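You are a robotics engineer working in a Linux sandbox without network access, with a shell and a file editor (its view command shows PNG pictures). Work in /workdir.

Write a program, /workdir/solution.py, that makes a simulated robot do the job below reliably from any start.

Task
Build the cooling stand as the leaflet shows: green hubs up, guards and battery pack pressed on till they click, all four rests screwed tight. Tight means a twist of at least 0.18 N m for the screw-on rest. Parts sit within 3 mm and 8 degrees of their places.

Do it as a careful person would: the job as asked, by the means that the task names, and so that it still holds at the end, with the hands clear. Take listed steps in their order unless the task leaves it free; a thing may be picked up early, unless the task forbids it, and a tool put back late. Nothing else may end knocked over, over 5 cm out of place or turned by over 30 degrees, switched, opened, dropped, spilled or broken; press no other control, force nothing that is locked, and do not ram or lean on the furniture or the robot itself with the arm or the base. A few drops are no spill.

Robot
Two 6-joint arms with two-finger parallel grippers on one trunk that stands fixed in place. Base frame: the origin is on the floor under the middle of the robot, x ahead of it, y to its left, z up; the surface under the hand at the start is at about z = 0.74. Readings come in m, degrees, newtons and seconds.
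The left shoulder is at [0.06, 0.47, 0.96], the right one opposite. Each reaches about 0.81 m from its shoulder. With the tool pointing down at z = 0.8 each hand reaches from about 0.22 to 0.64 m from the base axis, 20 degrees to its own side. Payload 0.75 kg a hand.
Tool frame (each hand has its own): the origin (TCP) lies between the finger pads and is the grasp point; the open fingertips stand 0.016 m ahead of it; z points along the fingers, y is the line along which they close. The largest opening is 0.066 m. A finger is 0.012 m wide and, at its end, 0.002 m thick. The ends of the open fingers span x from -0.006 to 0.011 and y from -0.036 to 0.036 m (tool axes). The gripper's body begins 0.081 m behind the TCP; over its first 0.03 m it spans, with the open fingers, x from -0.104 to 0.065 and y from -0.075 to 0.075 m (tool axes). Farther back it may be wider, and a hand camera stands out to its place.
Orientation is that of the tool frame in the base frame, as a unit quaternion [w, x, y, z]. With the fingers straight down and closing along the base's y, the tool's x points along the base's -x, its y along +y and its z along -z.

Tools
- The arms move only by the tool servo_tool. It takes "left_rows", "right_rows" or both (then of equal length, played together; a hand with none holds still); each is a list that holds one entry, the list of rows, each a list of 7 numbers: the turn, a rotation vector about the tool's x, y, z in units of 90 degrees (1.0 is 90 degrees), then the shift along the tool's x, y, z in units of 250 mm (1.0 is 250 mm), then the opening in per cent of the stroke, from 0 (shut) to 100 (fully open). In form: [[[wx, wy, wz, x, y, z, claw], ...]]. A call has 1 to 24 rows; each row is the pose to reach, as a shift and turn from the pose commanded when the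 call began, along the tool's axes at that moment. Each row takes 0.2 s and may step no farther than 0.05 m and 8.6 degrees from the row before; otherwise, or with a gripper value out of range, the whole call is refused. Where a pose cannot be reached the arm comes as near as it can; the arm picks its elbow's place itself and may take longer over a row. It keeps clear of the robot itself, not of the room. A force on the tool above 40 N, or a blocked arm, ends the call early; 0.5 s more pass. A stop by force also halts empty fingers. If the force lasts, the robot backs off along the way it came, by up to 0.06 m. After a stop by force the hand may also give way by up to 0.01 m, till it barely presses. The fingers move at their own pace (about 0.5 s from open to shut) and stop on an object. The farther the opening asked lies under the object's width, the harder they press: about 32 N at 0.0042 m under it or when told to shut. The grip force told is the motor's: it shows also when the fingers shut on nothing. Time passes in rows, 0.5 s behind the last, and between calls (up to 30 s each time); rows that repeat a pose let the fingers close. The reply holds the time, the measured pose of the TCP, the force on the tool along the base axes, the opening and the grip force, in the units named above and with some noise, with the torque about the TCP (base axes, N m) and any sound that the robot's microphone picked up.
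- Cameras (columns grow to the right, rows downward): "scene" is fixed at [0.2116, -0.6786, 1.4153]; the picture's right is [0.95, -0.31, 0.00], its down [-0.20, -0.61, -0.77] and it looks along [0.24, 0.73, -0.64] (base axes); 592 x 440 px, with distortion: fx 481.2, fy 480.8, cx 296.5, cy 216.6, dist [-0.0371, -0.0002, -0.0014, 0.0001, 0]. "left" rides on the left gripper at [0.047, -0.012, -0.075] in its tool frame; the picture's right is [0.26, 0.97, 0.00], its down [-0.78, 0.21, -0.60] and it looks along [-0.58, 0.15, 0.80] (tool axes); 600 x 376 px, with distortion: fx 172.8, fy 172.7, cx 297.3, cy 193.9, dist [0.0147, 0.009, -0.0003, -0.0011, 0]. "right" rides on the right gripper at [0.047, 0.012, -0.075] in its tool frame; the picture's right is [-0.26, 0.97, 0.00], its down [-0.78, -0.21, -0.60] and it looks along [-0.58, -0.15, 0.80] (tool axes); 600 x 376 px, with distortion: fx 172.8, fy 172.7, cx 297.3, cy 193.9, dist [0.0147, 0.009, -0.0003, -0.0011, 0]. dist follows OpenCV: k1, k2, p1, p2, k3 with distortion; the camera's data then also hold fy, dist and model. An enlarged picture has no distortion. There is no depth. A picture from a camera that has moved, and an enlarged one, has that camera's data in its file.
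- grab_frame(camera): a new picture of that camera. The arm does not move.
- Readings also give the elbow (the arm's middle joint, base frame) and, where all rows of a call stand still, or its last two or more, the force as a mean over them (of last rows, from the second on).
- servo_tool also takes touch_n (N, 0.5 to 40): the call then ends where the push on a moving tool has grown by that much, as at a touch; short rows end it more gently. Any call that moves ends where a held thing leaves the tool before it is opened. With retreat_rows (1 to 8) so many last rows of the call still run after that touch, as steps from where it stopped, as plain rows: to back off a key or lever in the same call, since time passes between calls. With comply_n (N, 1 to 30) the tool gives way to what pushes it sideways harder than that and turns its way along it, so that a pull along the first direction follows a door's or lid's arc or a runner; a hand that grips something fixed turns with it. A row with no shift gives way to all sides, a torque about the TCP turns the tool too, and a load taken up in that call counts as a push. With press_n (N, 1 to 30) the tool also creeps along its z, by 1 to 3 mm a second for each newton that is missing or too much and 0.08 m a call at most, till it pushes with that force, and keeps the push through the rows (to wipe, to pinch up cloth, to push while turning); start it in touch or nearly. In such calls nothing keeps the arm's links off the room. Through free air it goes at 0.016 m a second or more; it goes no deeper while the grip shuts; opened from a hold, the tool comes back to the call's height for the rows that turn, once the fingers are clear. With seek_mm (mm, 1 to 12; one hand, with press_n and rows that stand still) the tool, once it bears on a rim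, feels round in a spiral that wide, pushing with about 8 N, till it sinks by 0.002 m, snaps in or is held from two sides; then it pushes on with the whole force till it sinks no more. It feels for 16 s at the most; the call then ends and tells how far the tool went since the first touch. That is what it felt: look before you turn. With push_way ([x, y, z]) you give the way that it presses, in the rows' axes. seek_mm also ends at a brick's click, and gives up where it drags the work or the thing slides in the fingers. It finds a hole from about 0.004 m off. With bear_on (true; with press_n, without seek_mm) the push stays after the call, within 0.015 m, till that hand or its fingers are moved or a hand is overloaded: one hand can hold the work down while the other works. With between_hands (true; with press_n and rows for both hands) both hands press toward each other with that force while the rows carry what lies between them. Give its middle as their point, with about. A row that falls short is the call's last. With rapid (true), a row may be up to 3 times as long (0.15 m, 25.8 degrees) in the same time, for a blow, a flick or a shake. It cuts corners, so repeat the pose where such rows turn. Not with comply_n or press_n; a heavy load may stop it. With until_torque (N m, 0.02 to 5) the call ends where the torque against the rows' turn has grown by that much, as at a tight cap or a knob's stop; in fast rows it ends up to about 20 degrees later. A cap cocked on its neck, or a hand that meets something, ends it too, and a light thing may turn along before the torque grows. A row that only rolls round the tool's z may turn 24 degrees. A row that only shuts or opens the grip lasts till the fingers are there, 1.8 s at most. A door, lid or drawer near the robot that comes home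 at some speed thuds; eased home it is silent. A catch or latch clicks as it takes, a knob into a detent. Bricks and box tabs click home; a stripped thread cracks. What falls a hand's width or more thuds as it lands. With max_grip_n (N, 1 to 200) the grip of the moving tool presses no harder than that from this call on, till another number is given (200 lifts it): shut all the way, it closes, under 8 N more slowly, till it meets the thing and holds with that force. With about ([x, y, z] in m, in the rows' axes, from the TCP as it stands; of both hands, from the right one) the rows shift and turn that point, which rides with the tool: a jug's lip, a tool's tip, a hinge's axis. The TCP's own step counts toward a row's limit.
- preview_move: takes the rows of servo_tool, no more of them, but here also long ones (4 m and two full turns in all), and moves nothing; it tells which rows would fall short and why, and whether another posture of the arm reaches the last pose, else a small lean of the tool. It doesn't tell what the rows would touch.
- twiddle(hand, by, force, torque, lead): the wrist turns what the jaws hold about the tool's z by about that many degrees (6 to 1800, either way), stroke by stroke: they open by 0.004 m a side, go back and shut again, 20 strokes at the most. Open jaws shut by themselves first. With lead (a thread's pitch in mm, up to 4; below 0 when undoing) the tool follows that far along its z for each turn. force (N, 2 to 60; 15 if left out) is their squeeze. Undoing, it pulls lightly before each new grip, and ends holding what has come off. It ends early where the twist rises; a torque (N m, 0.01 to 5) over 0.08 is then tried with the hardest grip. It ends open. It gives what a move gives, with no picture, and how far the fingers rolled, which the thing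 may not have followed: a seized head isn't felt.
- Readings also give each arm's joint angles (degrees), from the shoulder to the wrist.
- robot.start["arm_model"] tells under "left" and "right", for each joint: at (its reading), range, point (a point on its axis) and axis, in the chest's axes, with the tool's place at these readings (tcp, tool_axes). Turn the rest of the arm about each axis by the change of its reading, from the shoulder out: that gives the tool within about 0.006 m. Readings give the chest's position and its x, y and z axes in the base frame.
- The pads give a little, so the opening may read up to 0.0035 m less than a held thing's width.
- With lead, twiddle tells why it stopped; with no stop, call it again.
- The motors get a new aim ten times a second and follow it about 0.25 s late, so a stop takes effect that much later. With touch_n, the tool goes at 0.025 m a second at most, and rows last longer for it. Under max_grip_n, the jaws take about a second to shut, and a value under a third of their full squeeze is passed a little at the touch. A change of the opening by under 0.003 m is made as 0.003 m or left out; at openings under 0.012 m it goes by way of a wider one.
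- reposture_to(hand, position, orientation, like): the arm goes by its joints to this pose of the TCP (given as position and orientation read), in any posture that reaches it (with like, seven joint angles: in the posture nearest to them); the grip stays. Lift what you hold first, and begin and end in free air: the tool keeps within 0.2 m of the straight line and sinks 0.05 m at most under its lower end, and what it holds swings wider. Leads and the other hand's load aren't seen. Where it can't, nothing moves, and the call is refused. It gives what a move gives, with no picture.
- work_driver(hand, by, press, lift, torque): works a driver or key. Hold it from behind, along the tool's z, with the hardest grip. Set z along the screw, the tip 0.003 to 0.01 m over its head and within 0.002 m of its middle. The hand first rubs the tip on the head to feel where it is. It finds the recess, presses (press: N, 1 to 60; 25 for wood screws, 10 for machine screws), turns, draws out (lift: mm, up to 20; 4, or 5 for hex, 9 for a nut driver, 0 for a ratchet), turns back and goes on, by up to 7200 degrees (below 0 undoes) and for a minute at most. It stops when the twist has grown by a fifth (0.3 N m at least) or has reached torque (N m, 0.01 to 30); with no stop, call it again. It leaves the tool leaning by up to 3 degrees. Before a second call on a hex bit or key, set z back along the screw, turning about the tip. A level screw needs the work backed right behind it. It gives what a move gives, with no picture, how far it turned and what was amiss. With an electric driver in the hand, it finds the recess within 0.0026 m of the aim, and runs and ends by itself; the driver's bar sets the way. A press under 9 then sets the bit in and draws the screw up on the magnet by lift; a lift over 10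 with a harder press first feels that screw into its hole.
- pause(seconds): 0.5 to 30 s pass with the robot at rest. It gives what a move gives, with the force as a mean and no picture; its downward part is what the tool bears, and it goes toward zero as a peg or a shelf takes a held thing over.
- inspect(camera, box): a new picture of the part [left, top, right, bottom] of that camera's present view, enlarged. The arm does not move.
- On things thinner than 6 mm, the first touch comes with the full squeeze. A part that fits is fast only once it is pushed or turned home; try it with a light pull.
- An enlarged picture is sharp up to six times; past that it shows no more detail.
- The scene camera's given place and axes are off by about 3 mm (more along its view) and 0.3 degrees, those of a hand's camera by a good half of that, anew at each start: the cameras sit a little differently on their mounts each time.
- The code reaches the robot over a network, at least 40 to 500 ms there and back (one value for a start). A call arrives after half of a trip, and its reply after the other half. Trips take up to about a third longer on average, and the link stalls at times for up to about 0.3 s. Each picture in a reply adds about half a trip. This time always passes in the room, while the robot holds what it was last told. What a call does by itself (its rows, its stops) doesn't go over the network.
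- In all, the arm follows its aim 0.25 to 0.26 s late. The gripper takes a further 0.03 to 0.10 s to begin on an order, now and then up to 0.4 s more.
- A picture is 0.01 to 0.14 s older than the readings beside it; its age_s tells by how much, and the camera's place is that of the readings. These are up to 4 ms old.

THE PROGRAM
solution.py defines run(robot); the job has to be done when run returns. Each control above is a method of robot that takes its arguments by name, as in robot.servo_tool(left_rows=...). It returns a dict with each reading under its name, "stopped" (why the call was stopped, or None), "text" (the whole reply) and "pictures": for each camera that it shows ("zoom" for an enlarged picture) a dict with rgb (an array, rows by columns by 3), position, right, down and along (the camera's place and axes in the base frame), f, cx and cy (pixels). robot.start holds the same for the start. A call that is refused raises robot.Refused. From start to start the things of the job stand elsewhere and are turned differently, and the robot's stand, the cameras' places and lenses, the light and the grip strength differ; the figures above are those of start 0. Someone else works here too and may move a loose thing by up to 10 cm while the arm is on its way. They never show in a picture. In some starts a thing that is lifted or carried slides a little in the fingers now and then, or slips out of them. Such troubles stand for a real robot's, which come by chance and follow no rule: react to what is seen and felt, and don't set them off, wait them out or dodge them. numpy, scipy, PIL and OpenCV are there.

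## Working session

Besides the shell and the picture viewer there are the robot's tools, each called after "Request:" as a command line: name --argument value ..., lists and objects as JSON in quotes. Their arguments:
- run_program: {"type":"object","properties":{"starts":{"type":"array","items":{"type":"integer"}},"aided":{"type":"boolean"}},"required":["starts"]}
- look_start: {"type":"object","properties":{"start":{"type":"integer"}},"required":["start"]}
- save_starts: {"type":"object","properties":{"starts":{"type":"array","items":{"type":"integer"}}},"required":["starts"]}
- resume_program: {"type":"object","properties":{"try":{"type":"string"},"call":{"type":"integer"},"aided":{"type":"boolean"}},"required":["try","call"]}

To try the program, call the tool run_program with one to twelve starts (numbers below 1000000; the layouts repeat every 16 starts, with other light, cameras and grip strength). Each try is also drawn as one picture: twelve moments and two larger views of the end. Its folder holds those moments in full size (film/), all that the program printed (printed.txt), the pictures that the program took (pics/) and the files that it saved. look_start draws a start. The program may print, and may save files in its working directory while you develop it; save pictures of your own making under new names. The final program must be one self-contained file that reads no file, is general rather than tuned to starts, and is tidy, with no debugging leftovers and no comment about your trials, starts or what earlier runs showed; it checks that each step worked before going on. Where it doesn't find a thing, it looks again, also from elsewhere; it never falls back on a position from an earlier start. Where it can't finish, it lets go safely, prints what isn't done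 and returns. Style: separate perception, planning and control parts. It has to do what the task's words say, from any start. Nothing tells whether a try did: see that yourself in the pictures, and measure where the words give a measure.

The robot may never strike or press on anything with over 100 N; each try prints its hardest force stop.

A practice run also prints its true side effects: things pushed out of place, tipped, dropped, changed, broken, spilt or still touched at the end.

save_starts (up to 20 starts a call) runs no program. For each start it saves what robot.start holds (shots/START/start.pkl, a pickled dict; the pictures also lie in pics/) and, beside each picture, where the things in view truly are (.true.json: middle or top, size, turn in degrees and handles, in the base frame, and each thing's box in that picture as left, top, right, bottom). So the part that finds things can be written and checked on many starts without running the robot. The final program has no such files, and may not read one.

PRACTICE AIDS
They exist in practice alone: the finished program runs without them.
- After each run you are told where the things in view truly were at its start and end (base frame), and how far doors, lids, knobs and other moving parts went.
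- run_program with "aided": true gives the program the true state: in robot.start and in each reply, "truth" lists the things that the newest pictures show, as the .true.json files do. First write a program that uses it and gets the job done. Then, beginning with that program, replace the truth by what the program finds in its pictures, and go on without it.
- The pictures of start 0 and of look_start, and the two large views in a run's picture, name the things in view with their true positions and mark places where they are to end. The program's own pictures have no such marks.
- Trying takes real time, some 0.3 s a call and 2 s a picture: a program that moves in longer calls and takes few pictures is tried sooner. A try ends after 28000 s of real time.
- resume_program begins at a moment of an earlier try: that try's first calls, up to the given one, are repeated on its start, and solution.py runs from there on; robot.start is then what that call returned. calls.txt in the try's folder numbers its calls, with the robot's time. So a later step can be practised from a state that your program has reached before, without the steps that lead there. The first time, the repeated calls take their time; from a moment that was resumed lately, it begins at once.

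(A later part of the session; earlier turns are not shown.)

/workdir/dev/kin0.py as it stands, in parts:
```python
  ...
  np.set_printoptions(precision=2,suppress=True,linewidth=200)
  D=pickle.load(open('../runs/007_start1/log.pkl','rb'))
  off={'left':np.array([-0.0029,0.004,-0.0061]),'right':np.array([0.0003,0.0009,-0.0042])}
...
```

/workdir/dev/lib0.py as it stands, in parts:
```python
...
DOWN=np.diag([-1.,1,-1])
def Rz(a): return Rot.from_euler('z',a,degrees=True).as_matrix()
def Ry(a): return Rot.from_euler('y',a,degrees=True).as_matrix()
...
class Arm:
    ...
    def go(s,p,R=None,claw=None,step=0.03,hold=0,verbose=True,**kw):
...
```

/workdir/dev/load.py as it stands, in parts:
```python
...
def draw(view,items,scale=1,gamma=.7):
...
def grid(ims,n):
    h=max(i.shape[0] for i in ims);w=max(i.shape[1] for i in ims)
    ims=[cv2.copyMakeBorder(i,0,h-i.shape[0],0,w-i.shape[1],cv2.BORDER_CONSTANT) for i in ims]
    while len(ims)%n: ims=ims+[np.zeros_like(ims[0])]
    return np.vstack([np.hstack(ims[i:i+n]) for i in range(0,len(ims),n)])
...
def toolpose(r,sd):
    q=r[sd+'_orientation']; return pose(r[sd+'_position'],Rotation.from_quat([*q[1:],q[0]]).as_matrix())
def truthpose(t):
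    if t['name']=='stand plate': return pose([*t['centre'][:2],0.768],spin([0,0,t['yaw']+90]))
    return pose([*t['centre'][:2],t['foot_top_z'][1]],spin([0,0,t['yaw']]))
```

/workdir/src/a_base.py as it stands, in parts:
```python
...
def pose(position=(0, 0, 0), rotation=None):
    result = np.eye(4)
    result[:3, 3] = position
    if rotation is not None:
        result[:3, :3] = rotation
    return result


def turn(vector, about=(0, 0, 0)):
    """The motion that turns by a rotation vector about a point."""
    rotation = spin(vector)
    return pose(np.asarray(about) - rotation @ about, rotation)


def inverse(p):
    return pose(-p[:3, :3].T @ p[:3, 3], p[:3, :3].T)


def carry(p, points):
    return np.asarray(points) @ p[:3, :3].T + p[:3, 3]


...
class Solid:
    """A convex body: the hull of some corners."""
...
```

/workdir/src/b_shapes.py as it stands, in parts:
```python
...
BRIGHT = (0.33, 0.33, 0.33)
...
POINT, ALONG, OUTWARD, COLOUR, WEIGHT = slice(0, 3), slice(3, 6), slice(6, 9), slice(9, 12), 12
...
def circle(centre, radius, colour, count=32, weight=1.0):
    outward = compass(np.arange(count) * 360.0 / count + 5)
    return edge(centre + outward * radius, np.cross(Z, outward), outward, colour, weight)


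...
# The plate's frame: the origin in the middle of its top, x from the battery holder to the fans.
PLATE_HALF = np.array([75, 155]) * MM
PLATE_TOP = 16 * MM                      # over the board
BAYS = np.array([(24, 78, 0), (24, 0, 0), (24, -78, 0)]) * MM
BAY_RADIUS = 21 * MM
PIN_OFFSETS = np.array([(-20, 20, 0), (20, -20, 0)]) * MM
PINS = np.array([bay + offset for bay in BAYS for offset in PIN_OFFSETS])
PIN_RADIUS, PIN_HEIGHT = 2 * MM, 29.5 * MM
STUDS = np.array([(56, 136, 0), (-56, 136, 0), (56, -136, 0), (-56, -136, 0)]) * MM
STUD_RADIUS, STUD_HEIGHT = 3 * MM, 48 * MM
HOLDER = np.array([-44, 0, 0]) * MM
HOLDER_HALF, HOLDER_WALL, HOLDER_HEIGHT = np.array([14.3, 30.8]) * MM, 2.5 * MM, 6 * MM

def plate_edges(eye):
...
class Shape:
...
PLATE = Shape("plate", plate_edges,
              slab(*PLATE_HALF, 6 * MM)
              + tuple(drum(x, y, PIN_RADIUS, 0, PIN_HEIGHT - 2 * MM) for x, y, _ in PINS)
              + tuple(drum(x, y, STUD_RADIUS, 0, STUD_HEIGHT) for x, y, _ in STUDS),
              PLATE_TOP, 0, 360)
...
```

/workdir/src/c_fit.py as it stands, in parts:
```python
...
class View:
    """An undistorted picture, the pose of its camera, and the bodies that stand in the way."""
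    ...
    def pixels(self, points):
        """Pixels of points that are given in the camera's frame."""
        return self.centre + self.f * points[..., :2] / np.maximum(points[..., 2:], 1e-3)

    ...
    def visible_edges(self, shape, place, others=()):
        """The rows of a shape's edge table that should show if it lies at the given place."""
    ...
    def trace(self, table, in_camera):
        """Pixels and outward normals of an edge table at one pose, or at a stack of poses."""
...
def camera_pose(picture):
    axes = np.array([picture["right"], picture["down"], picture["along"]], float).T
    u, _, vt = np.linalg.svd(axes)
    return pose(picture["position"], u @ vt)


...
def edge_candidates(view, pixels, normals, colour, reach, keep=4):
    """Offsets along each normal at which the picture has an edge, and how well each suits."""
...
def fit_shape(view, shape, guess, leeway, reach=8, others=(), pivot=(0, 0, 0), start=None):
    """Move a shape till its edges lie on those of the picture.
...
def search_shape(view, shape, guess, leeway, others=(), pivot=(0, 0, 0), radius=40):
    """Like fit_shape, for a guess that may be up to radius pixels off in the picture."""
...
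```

View /workdir/pics/m.png

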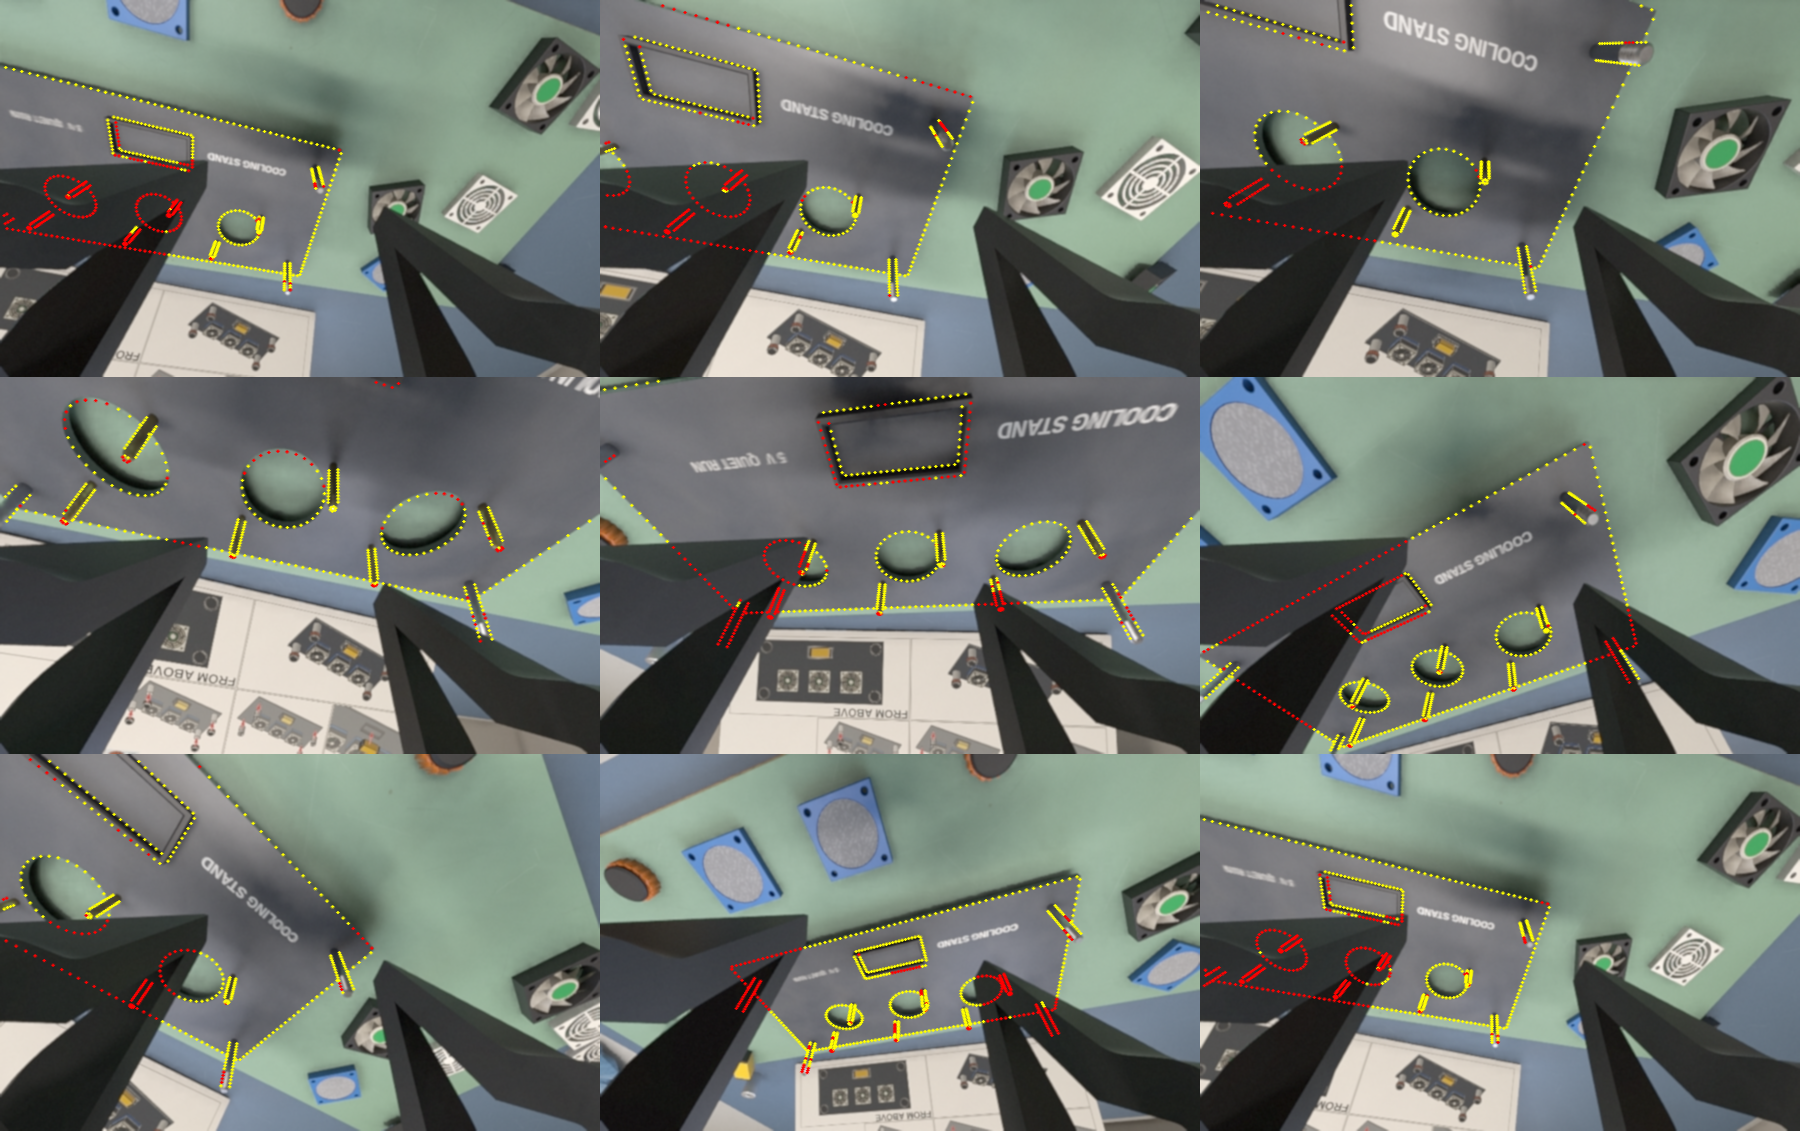

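```bash
cd /workdir; cat dev/lib0.py > solution.py; cat >> solution.py <<'EOF'
def run(robot):
    L=Arm(robot,'left'); R=Arm(robot,'right'); log=[]
    c=np.array(robot.start['truth'][0]['centre'])
    def snap(A,tag,box=[100,30,500,281]):
        r=robot.inspect(camera=A.side,box=box)
        log.append(dict(side=A.side,tag=tag,cp=A.cp.copy(),cR=A.cR.copy(),r={k:v for k,v in A.last.items() if k not in('truth','text')},pic=r['pictures']['zoom']))
    R.go([0.35,-0.3,0.95],DOWN,verbose=False)
    for claw in (100,75,45,30,0):
        R.go([0.35,-0.3,0.95],claw=claw,verbose=False); snap(R,'fing',[0,0,600,376])
    R.go([0.464,-0.24,0.84],claw=100,verbose=False)
    R.go([0.455,-0.24,0.80],Ry(-35)@DOWN,verbose=False);snap(R,'rest',[240,110,360,210]);
    R.go([0.464,-0.24,0.84],DOWN,verbose=False)
    R.go([0.39,-0.32,0.84],Rz(60)@DOWN,verbose=False);R.go([0.39,-0.32,0.80],verbose=False);snap(R,'bat',[200,70,400,220]);
    R.go([0.39,-0.32,0.81],Rz(0)@Ry(-30)@DOWN,verbose=False);snap(R,'bat',[200,70,400,220]);
    R.go([0.39,-0.32,0.86],DOWN,verbose=False)
    R.go([0.423,-0.117,0.86],verbose=False);R.go([0.423,-0.117,0.825],Ry(-30)@DOWN,verbose=False);snap(R,'post',[220,90,380,220]);R.go([0.35,-0.3,0.95],DOWN,verbose=False)
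    L.go([0.47,0.09,0.88],Ry(-20)@DOWN,verbose=False);L.go([0.48,0.07,0.82],verbose=False);snap(L,'holder',[180,60,420,220]);
    L.go([0.47,0.19,0.86],verbose=False);L.go([0.475,0.20,0.845],Ry(-35)@DOWN,verbose=False);snap(L,'stud',[240,90,360,200]);
    L.go([0.50,0.15,0.85],verbose=False);L.go([0.535,0.16,0.825],verbose=False);snap(L,'pin',[240,90,360,200]);L.go([0.4,0.2,0.95],verbose=False)
    pickle.dump(dict(log=log,start=robot.start),open('log.pkl','wb'))
EOF
```

```text
(no output)
```

Request:
run_program --starts '[0]' --aided true

```text
start 0: the program ran to its end; ended at 37 s after 35 calls; force stops 0; side effects: none; picture: runs/008_start0/film.png
truly, at the start (base frame, m): stand plate middle [0.526, 0.064, 0.784], turned -90.0 degrees; dust filter middle [0.374, 0.165, 0.756], turned -71.0 degrees; quiet case fan middle [0.381, 0.272, 0.759], turned 85.0 degrees; dust filter middle [0.367, -0.004, 0.756], turned 32.0 degrees; quiet case fan middle [0.449, 0.383, 0.759], turned -2.0 degrees; dust filter middle [0.361, -0.247, 0.756], turned 145.0 degrees; quiet case fan middle [0.569, 0.324, 0.759], turned 82.0 degrees; spacer post middle [0.398, 0.098, 0.771], turned 119.0 degrees; spacer post middle [0.378, -0.186, 0.771], turned -129.0 degrees; spacer post middle [0.624, -0.239, 0.771], turned -101.0 degrees; spacer post middle [0.423, -0.117, 0.771], turned 74.0 degrees; finger guard middle [0.372, 0.379, 0.756], turned 138.0 degrees; finger guard middle [0.497, 0.503, 0.744], turned 112.0 degrees; finger guard middle [0.64, 0.437, 0.755], turned -18.0 degrees; screw-on rest middle [0.464, -0.24, 0.76], turned 28.0 degrees; screw-on rest middle [0.561, -0.309, 0.76], turned -27.0 degrees
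truly, at the end (base frame, m): stand plate middle [0.526, 0.064, 0.784], turned -90.0 degrees; dust filter middle [0.374, 0.165, 0.756], turned -71.0 degrees; quiet case fan middle [0.381, 0.272, 0.759], turned 85.0 degrees; dust filter middle [0.367, -0.004, 0.756], turned 32.0 degrees; quiet case fan middle [0.449, 0.383, 0.759], turned -2.0 degrees; dust filter middle [0.361, -0.247, 0.756], turned 145.0 degrees; quiet case fan middle [0.569, 0.324, 0.759], turned 82.0 degrees; spacer post middle [0.398, 0.098, 0.771], turned 119.0 degrees; spacer post middle [0.378, -0.186, 0.771], turned -129.0 degrees; spacer post middle [0.624, -0.239, 0.771], turned -101.0 degrees; spacer post middle [0.423, -0.117, 0.771], turned 74.0 degrees; finger guard middle [0.372, 0.379, 0.756], turned 138.0 degrees; finger guard middle [0.497, 0.503, 0.744], turned 112.0 degrees; finger guard middle [0.64, 0.437, 0.755], turned -18.0 degrees; screw-on rest middle [0.464, -0.24, 0.76], turned 28.0 degrees; screw-on rest middle [0.561, -0.309, 0.76], turned -27.0 degrees
```

```bash
cd /workdir/dev; cat > t2.py <<'EOF'
from load import *
D=pickle.load(open(f'../runs/008_start0/log.pkl','rb'))
g=lambda e,s,ga:cv2.resize((255*(e['pic']['rgb'][:,:,::-1]/255)**ga).astype(np.uint8),None,fx=s,fy=s,interpolation=cv2.INTER_CUBIC)
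cv2.imwrite('../pics/m.png',grid([g(D['log'][i],1.5,.45) for i in (0,1,2,4)],2))
cv2.imwrite('../pics/m2.png',grid([g(e,1,.7) for e in D['log'][5:]],3))
for e in D['log'][:5]:
    print(e['r']['right_opening'],e['pic']['f'],e['pic']['cx'],e['pic']['cy'],(inverse(toolpose(e['r'],'right'))@camera_pose(e['pic']))[:3,3]*1000)
EOF
python3 t2.py
```

```text
0.0659 177.8 296.9 193.5 [ 47.23  13.16 -75.35]
0.05 177.8 296.9 193.5 [ 47.23  13.16 -75.45]
0.0299 177.8 296.9 193.5 [ 47.23  13.16 -75.35]
0.0202 177.8 296.9 193.5 [ 47.13  13.16 -75.25]
0.0 177.8 296.9 193.5 [ 47.23  13.16 -75.25]
```

View /workdir/pics/m.png

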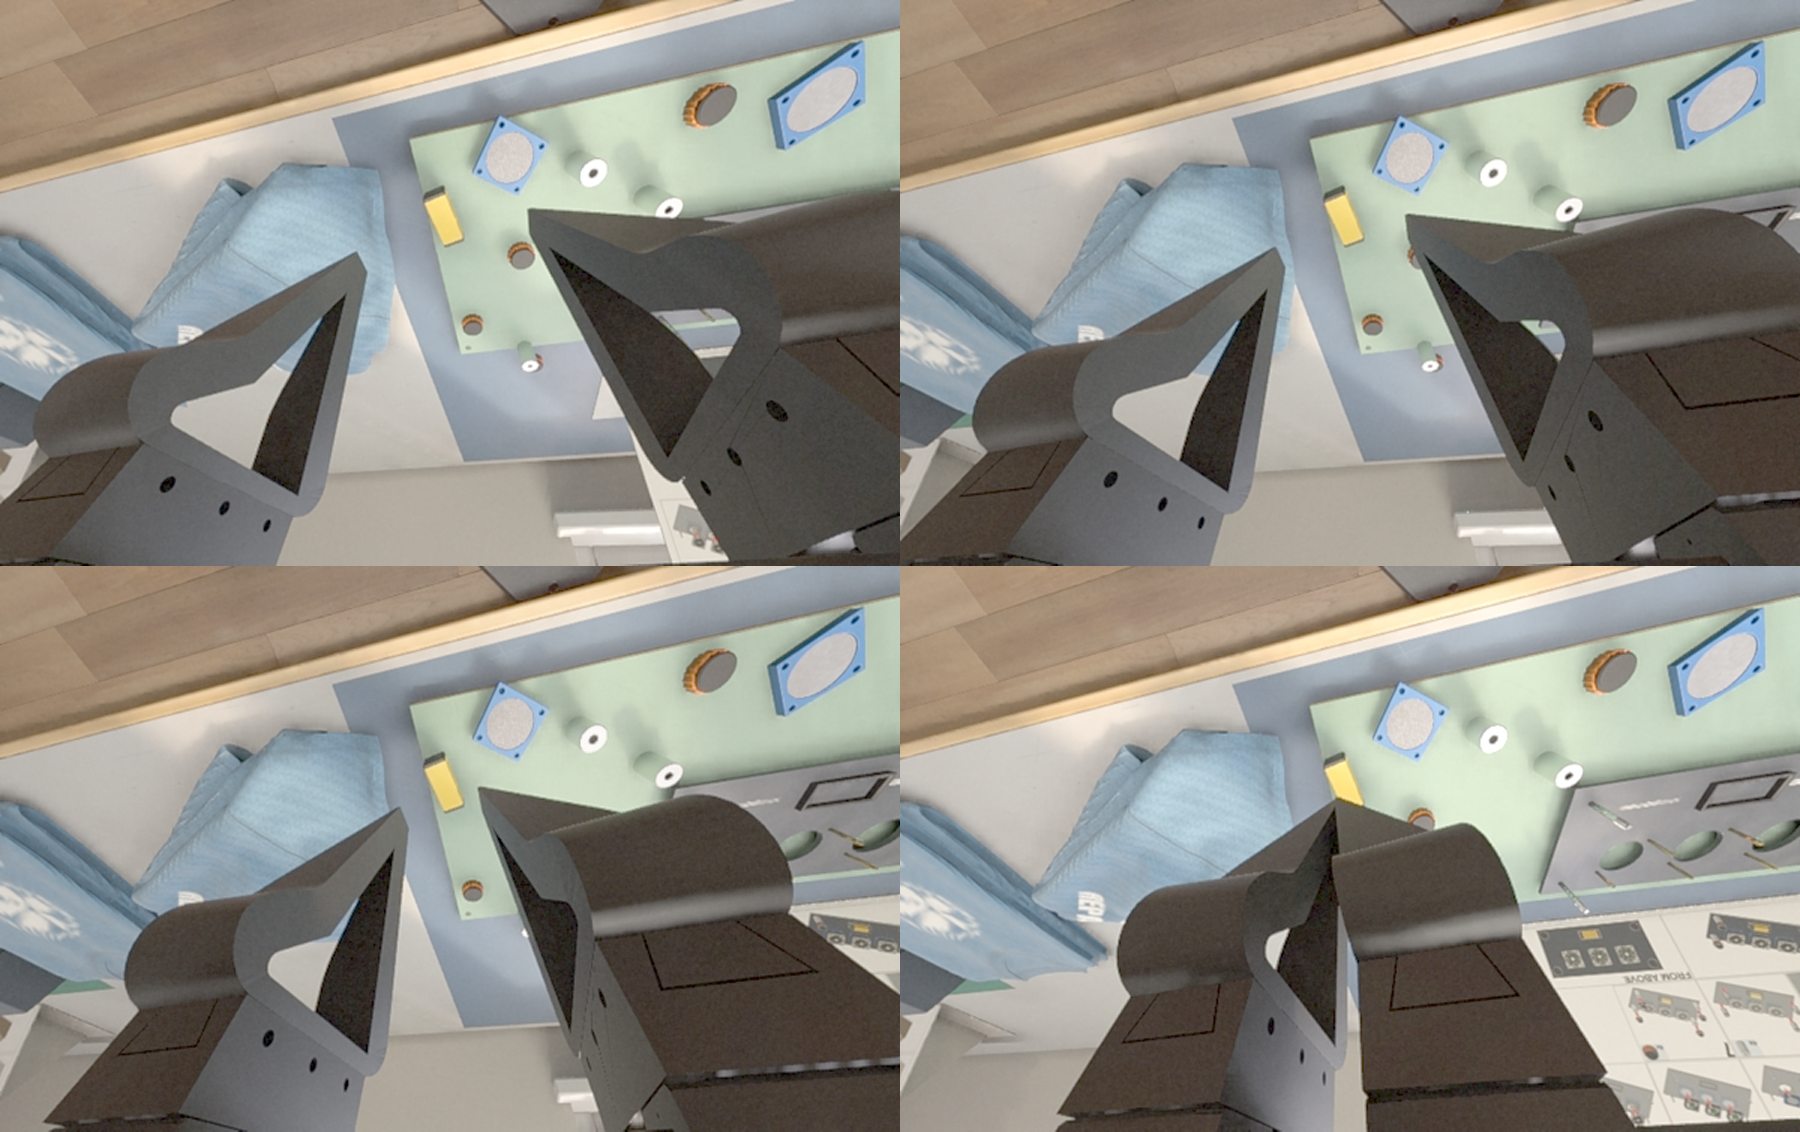

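View /workdir/pics/m2.png

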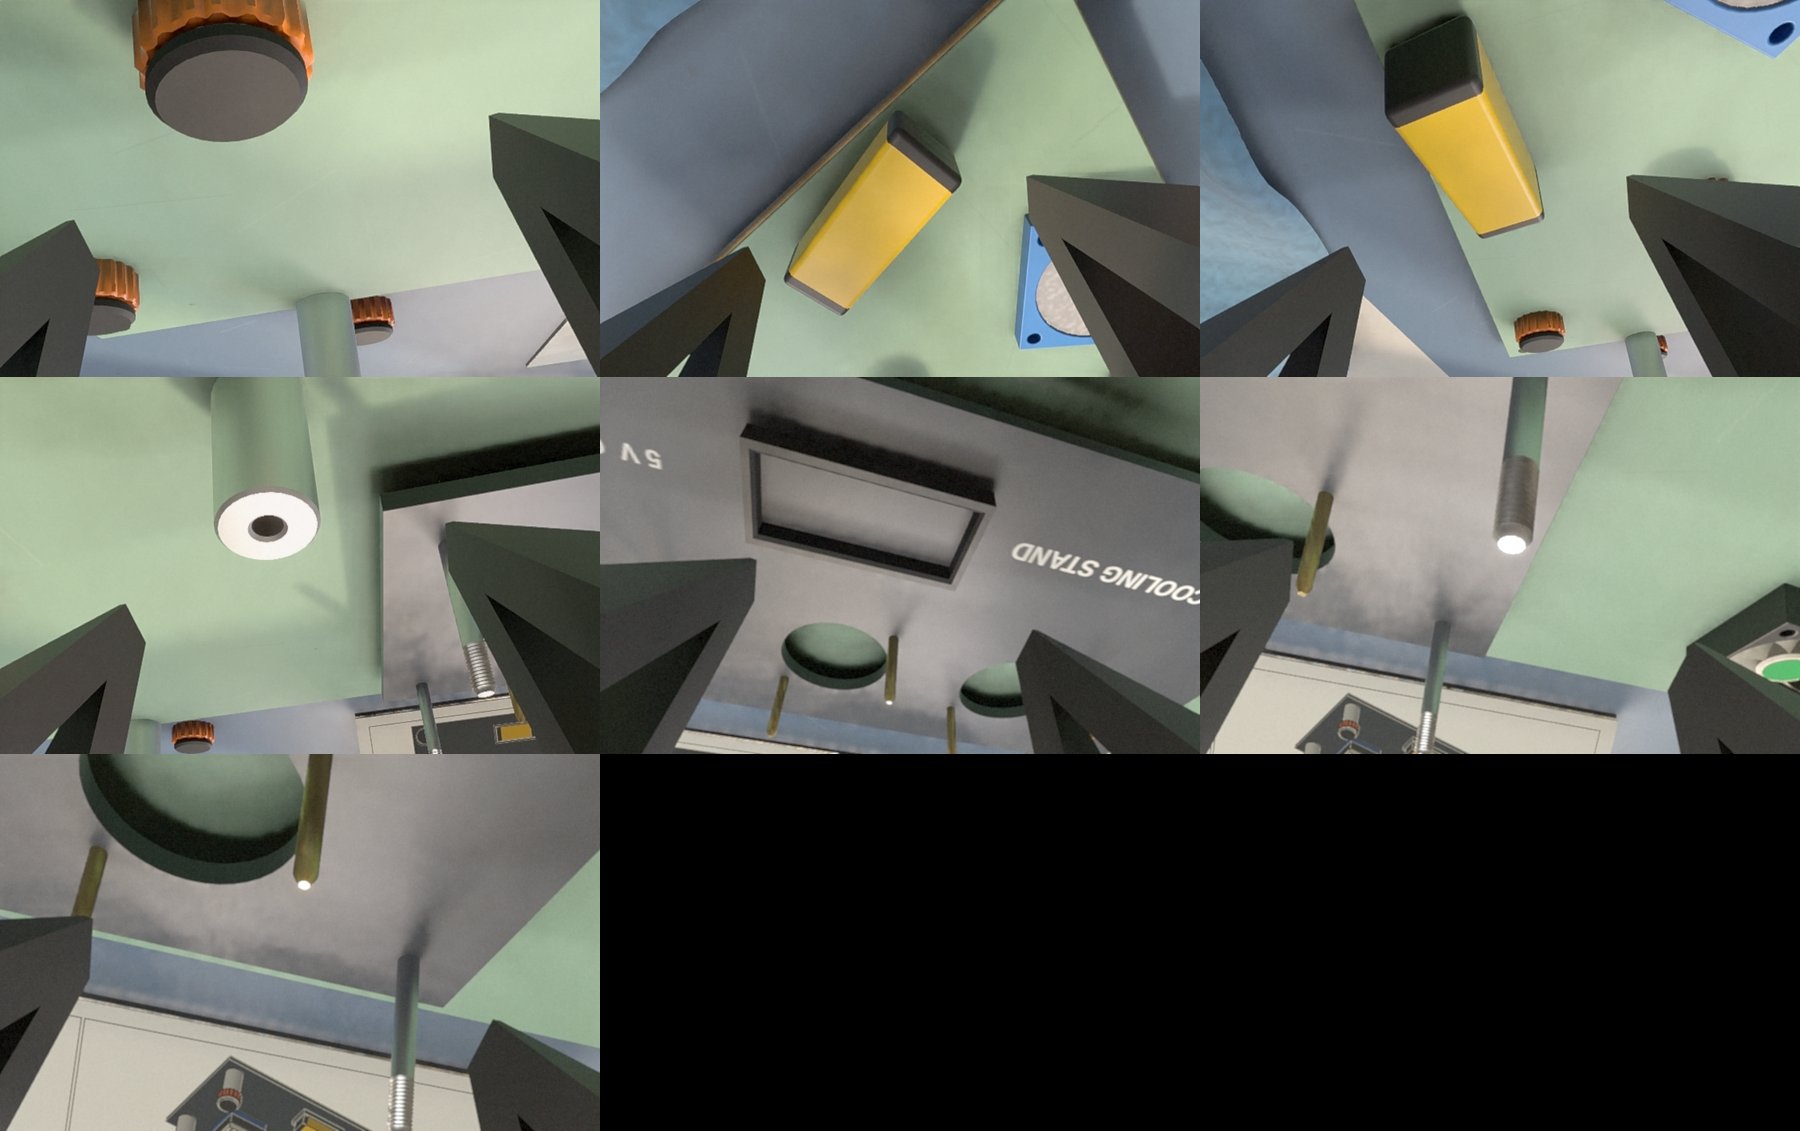

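```bash
cd /workdir/dev; cat > t3.py <<'EOF'
from load import *
D=pickle.load(open(f'../runs/008_start0/log.pkl','rb'))
def ray(i,u,v):
    e=D['log'][i]; V=View(e['pic'],inverse(toolpose(e['r'],'right'))@camera_pose(e['pic']))
    return V.camera[:3,3],V.ray((np.array([u,v])+.5)/1.5-.5),e['r']['right_opening']/2
def ony(i,u,v,s):
    p,d,h=ray(i,u,v); return (p+d*(s*h-p[1])/d[1])*1000
def tri(obs):
    A=0;b=0
    for i,u,v,s in obs:
        p,d,h=ray(i,u,v); p=p*[1,s,1]-[0,h,0]; d=d*[1,s,1]; M=np.eye(3)-np.outer(d,d); A=A+M;b=b+M@p
    return np.linalg.solve(A,b)*1000
for n,uv in dict(tipn=(357,252),tipf=(367,272),knee=(254,327),b1=(180,347),b2=(140,375),b3=(128,410),b4=(140,442),far=(320,500),far2=(300,516),hole0=(345,294),hole1=(297,494),hole2=(172,415)).items(): print(n,ony(0,*uv,-1))
print('tipn',tri([(0,357,252,-1),(0,529,209,1),(2,479,222,1),(4,436,233,1)]))
print('tipf',tri([(0,367,272,-1),(0,530,231,1),(2,408,263,-1)]))
print('knee',tri([(0,254,327,-1),(0,645,252,1),(1,586,267,1),(2,518,280,1)]))
print('outer base',tri([(4,160,548,-1),(4,706,507,1),(2,49,555,-1)]))
print('outer bulge',tri([(4,617,370,1),(4,225,412,-1),(2,792,345,1),(2,132,430,-1)]))
print('outer bulge top',tri([(4,568,259,1),(2,715,230,1),(1,800,210,1)]))
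for i,u,v in [(0,730,218),(1,680,234),(2,615,247),(4,510,268)]:
    for z in (-.02,-.03,-.04):
        p,d,h=ray(i,u,v); print(i,((p+d*(z-p[2])/d[2])-[0,h,0])*1000,end=' ')
    print()
EOF
python3 t3.py
```

```text
tipn [  7.7  -32.95  16.5 ]
tipf [ -1.6  -32.95  16.16]
knee [ 20.87 -32.95 -37.53]
b1 [ 27.83 -32.95 -48.57]
b2 [ 28.77 -32.95 -54.12]
b3 [ 26.72 -32.95 -57.79]
b4 [ 22.94 -32.95 -59.95]
far [-16.68 -32.95 -55.55]
far2 [-11.81 -32.95 -59.45]
hole0 [  3.67 -32.95  -5.18]
hole1 [ -8.6  -32.95 -56.66]
hole2 [ 22.04 -32.95 -56.  ]
tipn [ 8.25 -0.44 15.17]
tipf [-0.81 -0.33 15.26]
knee [ 18.11   4.85 -35.75]
outer base [ 18.13  25.56 -69.07]
outer bulge [ 21.31  24.11 -57.69]
outer bulge top [ 27.32  23.64 -46.83]
0 [ 10.47  33.73 -20.  ] 0 [ 17.11  24.06 -30.  ] 0 [ 23.75  14.39 -40.  ] 
1 [  9.05  32.31 -20.  ] 1 [ 15.94  24.35 -30.  ] 1 [ 22.83  16.39 -40.  ] 
2 [  9.39  28.6  -20.  ] 2 [ 16.23  23.11 -30.  ] 2 [ 23.06  17.62 -40.  ] 
4 [  9.91  19.45 -20.  ] 4 [ 16.67  18.31 -30.  ] 4 [ 23.42  17.17 -40.  ] 
```

```bash
cd /workdir/src; cat >> b_shapes.py <<'EOF'


# A finger in the tool's frame, with its inner face at y = 0.
FINGER = (Solid(np.array([(x, y, z) for x, thick, z in ((-1.5, 2, 16), (8.2, 2, 16), (21, 18, -37), (-14, 18, -37))
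                          for y in (0, thick)]) * MM),
          Solid(np.array([(x, y, z) for y in (0, 25) for x, z in (
              (21, -37), (28.5, -47), (29, -55), (20, -72), (-18, -72), (-18, -55), (-14, -37))]) * MM))


def finger_solids(opening):
    sides = pose((0, opening / 2, 0)), pose((0, -opening / 2, 0), np.diag([1.0, -1.0, 1.0]))
    return [Solid(carry(side, part.corners), part.planes @ np.linalg.inv(side)) for side in sides for part in FINGER]
EOF
cd ../dev; cat >> load.py <<'EOF'
def handview(e):
    sd=e['side']; T=toolpose(e['r'],sd); C=camera_pose(e['pic']); M=inverse(C)@T
    return View(e['pic'],C,[s.at(M) for s in finger_solids(e['r'][sd+'_opening'])]),T
def bundle(make,P,obs,iters=4,fixed=(),prior=1.0,verbose=True):
    """make(P)->Shape ; obs: list of [view,place,others]; refines P (mm) and places"""
    from scipy.spatial import cKDTree
    names=[k for k in P if k not in fixed]
    for it in range(iters):
        sh=make(P); shs=[make({**P,k:P[k]+.01}) for k in names]
        A=np.eye(len(names))/prior**2*.01; b=np.zeros(len(names)); tot=[];sc=[]
        for o in obs:
            v,pl,oth=o; f=fit_shape(v,sh,pl,[.01]*3+[5]*3,5,oth); o[1]=pl=f.place; sc.append(f.score)
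            t=v.visible_edges(sh,pl,oth)
            if len(t)<12: continue
            ic=inverse(v.camera)@pl; px,n=v.trace(t,ic); off,su=edge_candidates(v,px,n,t[:,COLOUR],5)
            be=su*np.exp(-.5*(off/(2.5 if it<iters-2 else 1.3))**2); k=be.argmax(1); r=off[np.arange(len(k)),k]; w=be.max(1)*t[:,WEIGHT]
            eye=inverse(ic)[:3,3]; Js=[]
            for s2 in shs:
                t2=s2.edges(eye); d,i=cKDTree(np.c_[t2[:,POINT],t2[:,OUTWARD]*.01]).query(np.c_[t[:,POINT],t[:,OUTWARD]*.01])
                Js.append(((v.pixels(carry(ic,t2[i,POINT]))-px)*n).sum(1)/.01*(d<1e-4))
            Js=np.array(Js).T
            Jp=np.array([((v.pixels(carry(ic@(pose(np.eye(3)[j]*1e-5) if j<3 else turn(np.eye(3)[j-3]*.01)),t[:,POINT]))-px)*n).sum(1)/.01 for j in range(6)]).T
            H=np.linalg.inv(Jp.T@(Jp*w[:,None])+np.eye(6)*.01); G=Js.T@(Jp*w[:,None])
            A+=Js.T@(Js*w[:,None])-G@H@G.T; b+=Js.T@(w*r)-G@H@(Jp.T@(w*r)); tot.append((w@r**2)/w.sum())
        d=np.linalg.solve(A,b)
        for k,x in zip(names,d): P[k]+=x
        if verbose: print('rms %.3f score %.3f'%(np.sqrt(np.mean(tot)),np.mean(sc)))
    sd=np.sqrt(np.diag(np.linalg.inv(A)))
    print(', '.join('%s %.2f(%.2f)'%(k,P[k],s) for k,s in zip(names,sd)))
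EOF
cat > t4.py <<'EOF'
from load import *
import load
obs=[];meta=[]
for run in ('007_start0','007_start1','007_start2','008_start0'):
  D=pickle.load(open(f'../runs/{run}/log.pkl','rb'))
  P=truthpose(D['start']['truth'][0])
  for i,e in enumerate(D['log']):
    if e['pic'] is None or e['tag'] in('fing','rest','bat','post'): continue
    v,T=handview(e); piv=carry(inverse(P),T[:3,3])
    f=max((search_shape(v,PLATE,P@turn([0,0,a],piv),[.01]*3+[4]*3,pivot=piv,radius=30) for a in (-5,0,5)),key=lambda f:f.score)
    if f.score>.6 and f.count>150: obs.append([v,f.place,()]); meta.append((run,i,e['side'],P,T))
print(len(obs))
def make(P):
    def edges(eye):
        g=load.__dict__
        g['PLATE_HALF']=np.array([P['hx'],P['hy']])*MM
        g['BAYS']=np.array([(P['bx'],k*P['by'],0) for k in(1,0,-1)])*MM; g['BAY_RADIUS']=P['br']*MM
        g['PINS']=np.array([b+np.array([-s*P['px'],s*P['py'],0])*MM for b in g['BAYS'] for s in(1,-1)])
        g['PIN_RADIUS']=P['pr']*MM; g['PIN_HEIGHT']=P['ph']*MM
        g['STUDS']=np.array([(a*P['sx'],b*P['sy'],0) for a in(1,-1) for b in(1,-1)])*MM; g['STUD_RADIUS']=P['sr']*MM
        g['HOLDER']=np.array([P['kx'],0,0])*MM; g['HOLDER_HALF']=np.array([P['kw'],P['kl']])*MM; g['HOLDER_WALL']=P['kt']*MM; g['HOLDER_HEIGHT']=P['kh']*MM
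        return np.vstack([plate_edges(eye)]+[circle((x,y,P['sh']*MM),P['st']*MM,BRIGHT,8) for x,y,_ in g['STUDS']])
    return Shape('p',edges,PLATE.solids,0,0,360)
P=dict(hx=75,hy=155,bx=24,by=78,br=21,px=20,py=20,pr=2,ph=29.5,sx=56,sy=136,sr=3,kx=-44,kw=14.3,kl=30.8,kt=2.5,kh=6,sh=48,st=1.8)
bundle(make,P,obs,6,fixed=['by'])
pickle.dump([(m,o[1],o[0].camera) for m,o in zip(meta,obs)],open('plateobs.pkl','wb'))
cv2.imwrite('../pics/m.png',grid([draw(o[0],[(make(P),o[1])],1.5) for o in obs[-3:]+obs[3:4]],2))
EOF
python3 t4.py
```

```text
73
rms 0.837 score 0.780
rms 0.541 score 0.876
rms 0.538 score 0.880
rms 0.550 score 0.879
rms 0.374 score 0.879
rms 0.368 score 0.883
hx 75.23(0.03), hy 155.06(0.04), bx 24.00(0.02), br 21.85(0.01), px 20.05(0.02), py 20.03(0.01), pr 1.82(0.01), ph 29.42(0.06), sx 56.19(0.03), sy 136.02(0.03), sr 2.75(0.01), kx -45.60(0.03), kw 13.89(0.02), kl 30.86(0.03), kt 1.77(0.04), kh 3.76(0.09), sh 48.37(0.06), st 2.01(0.02)
```

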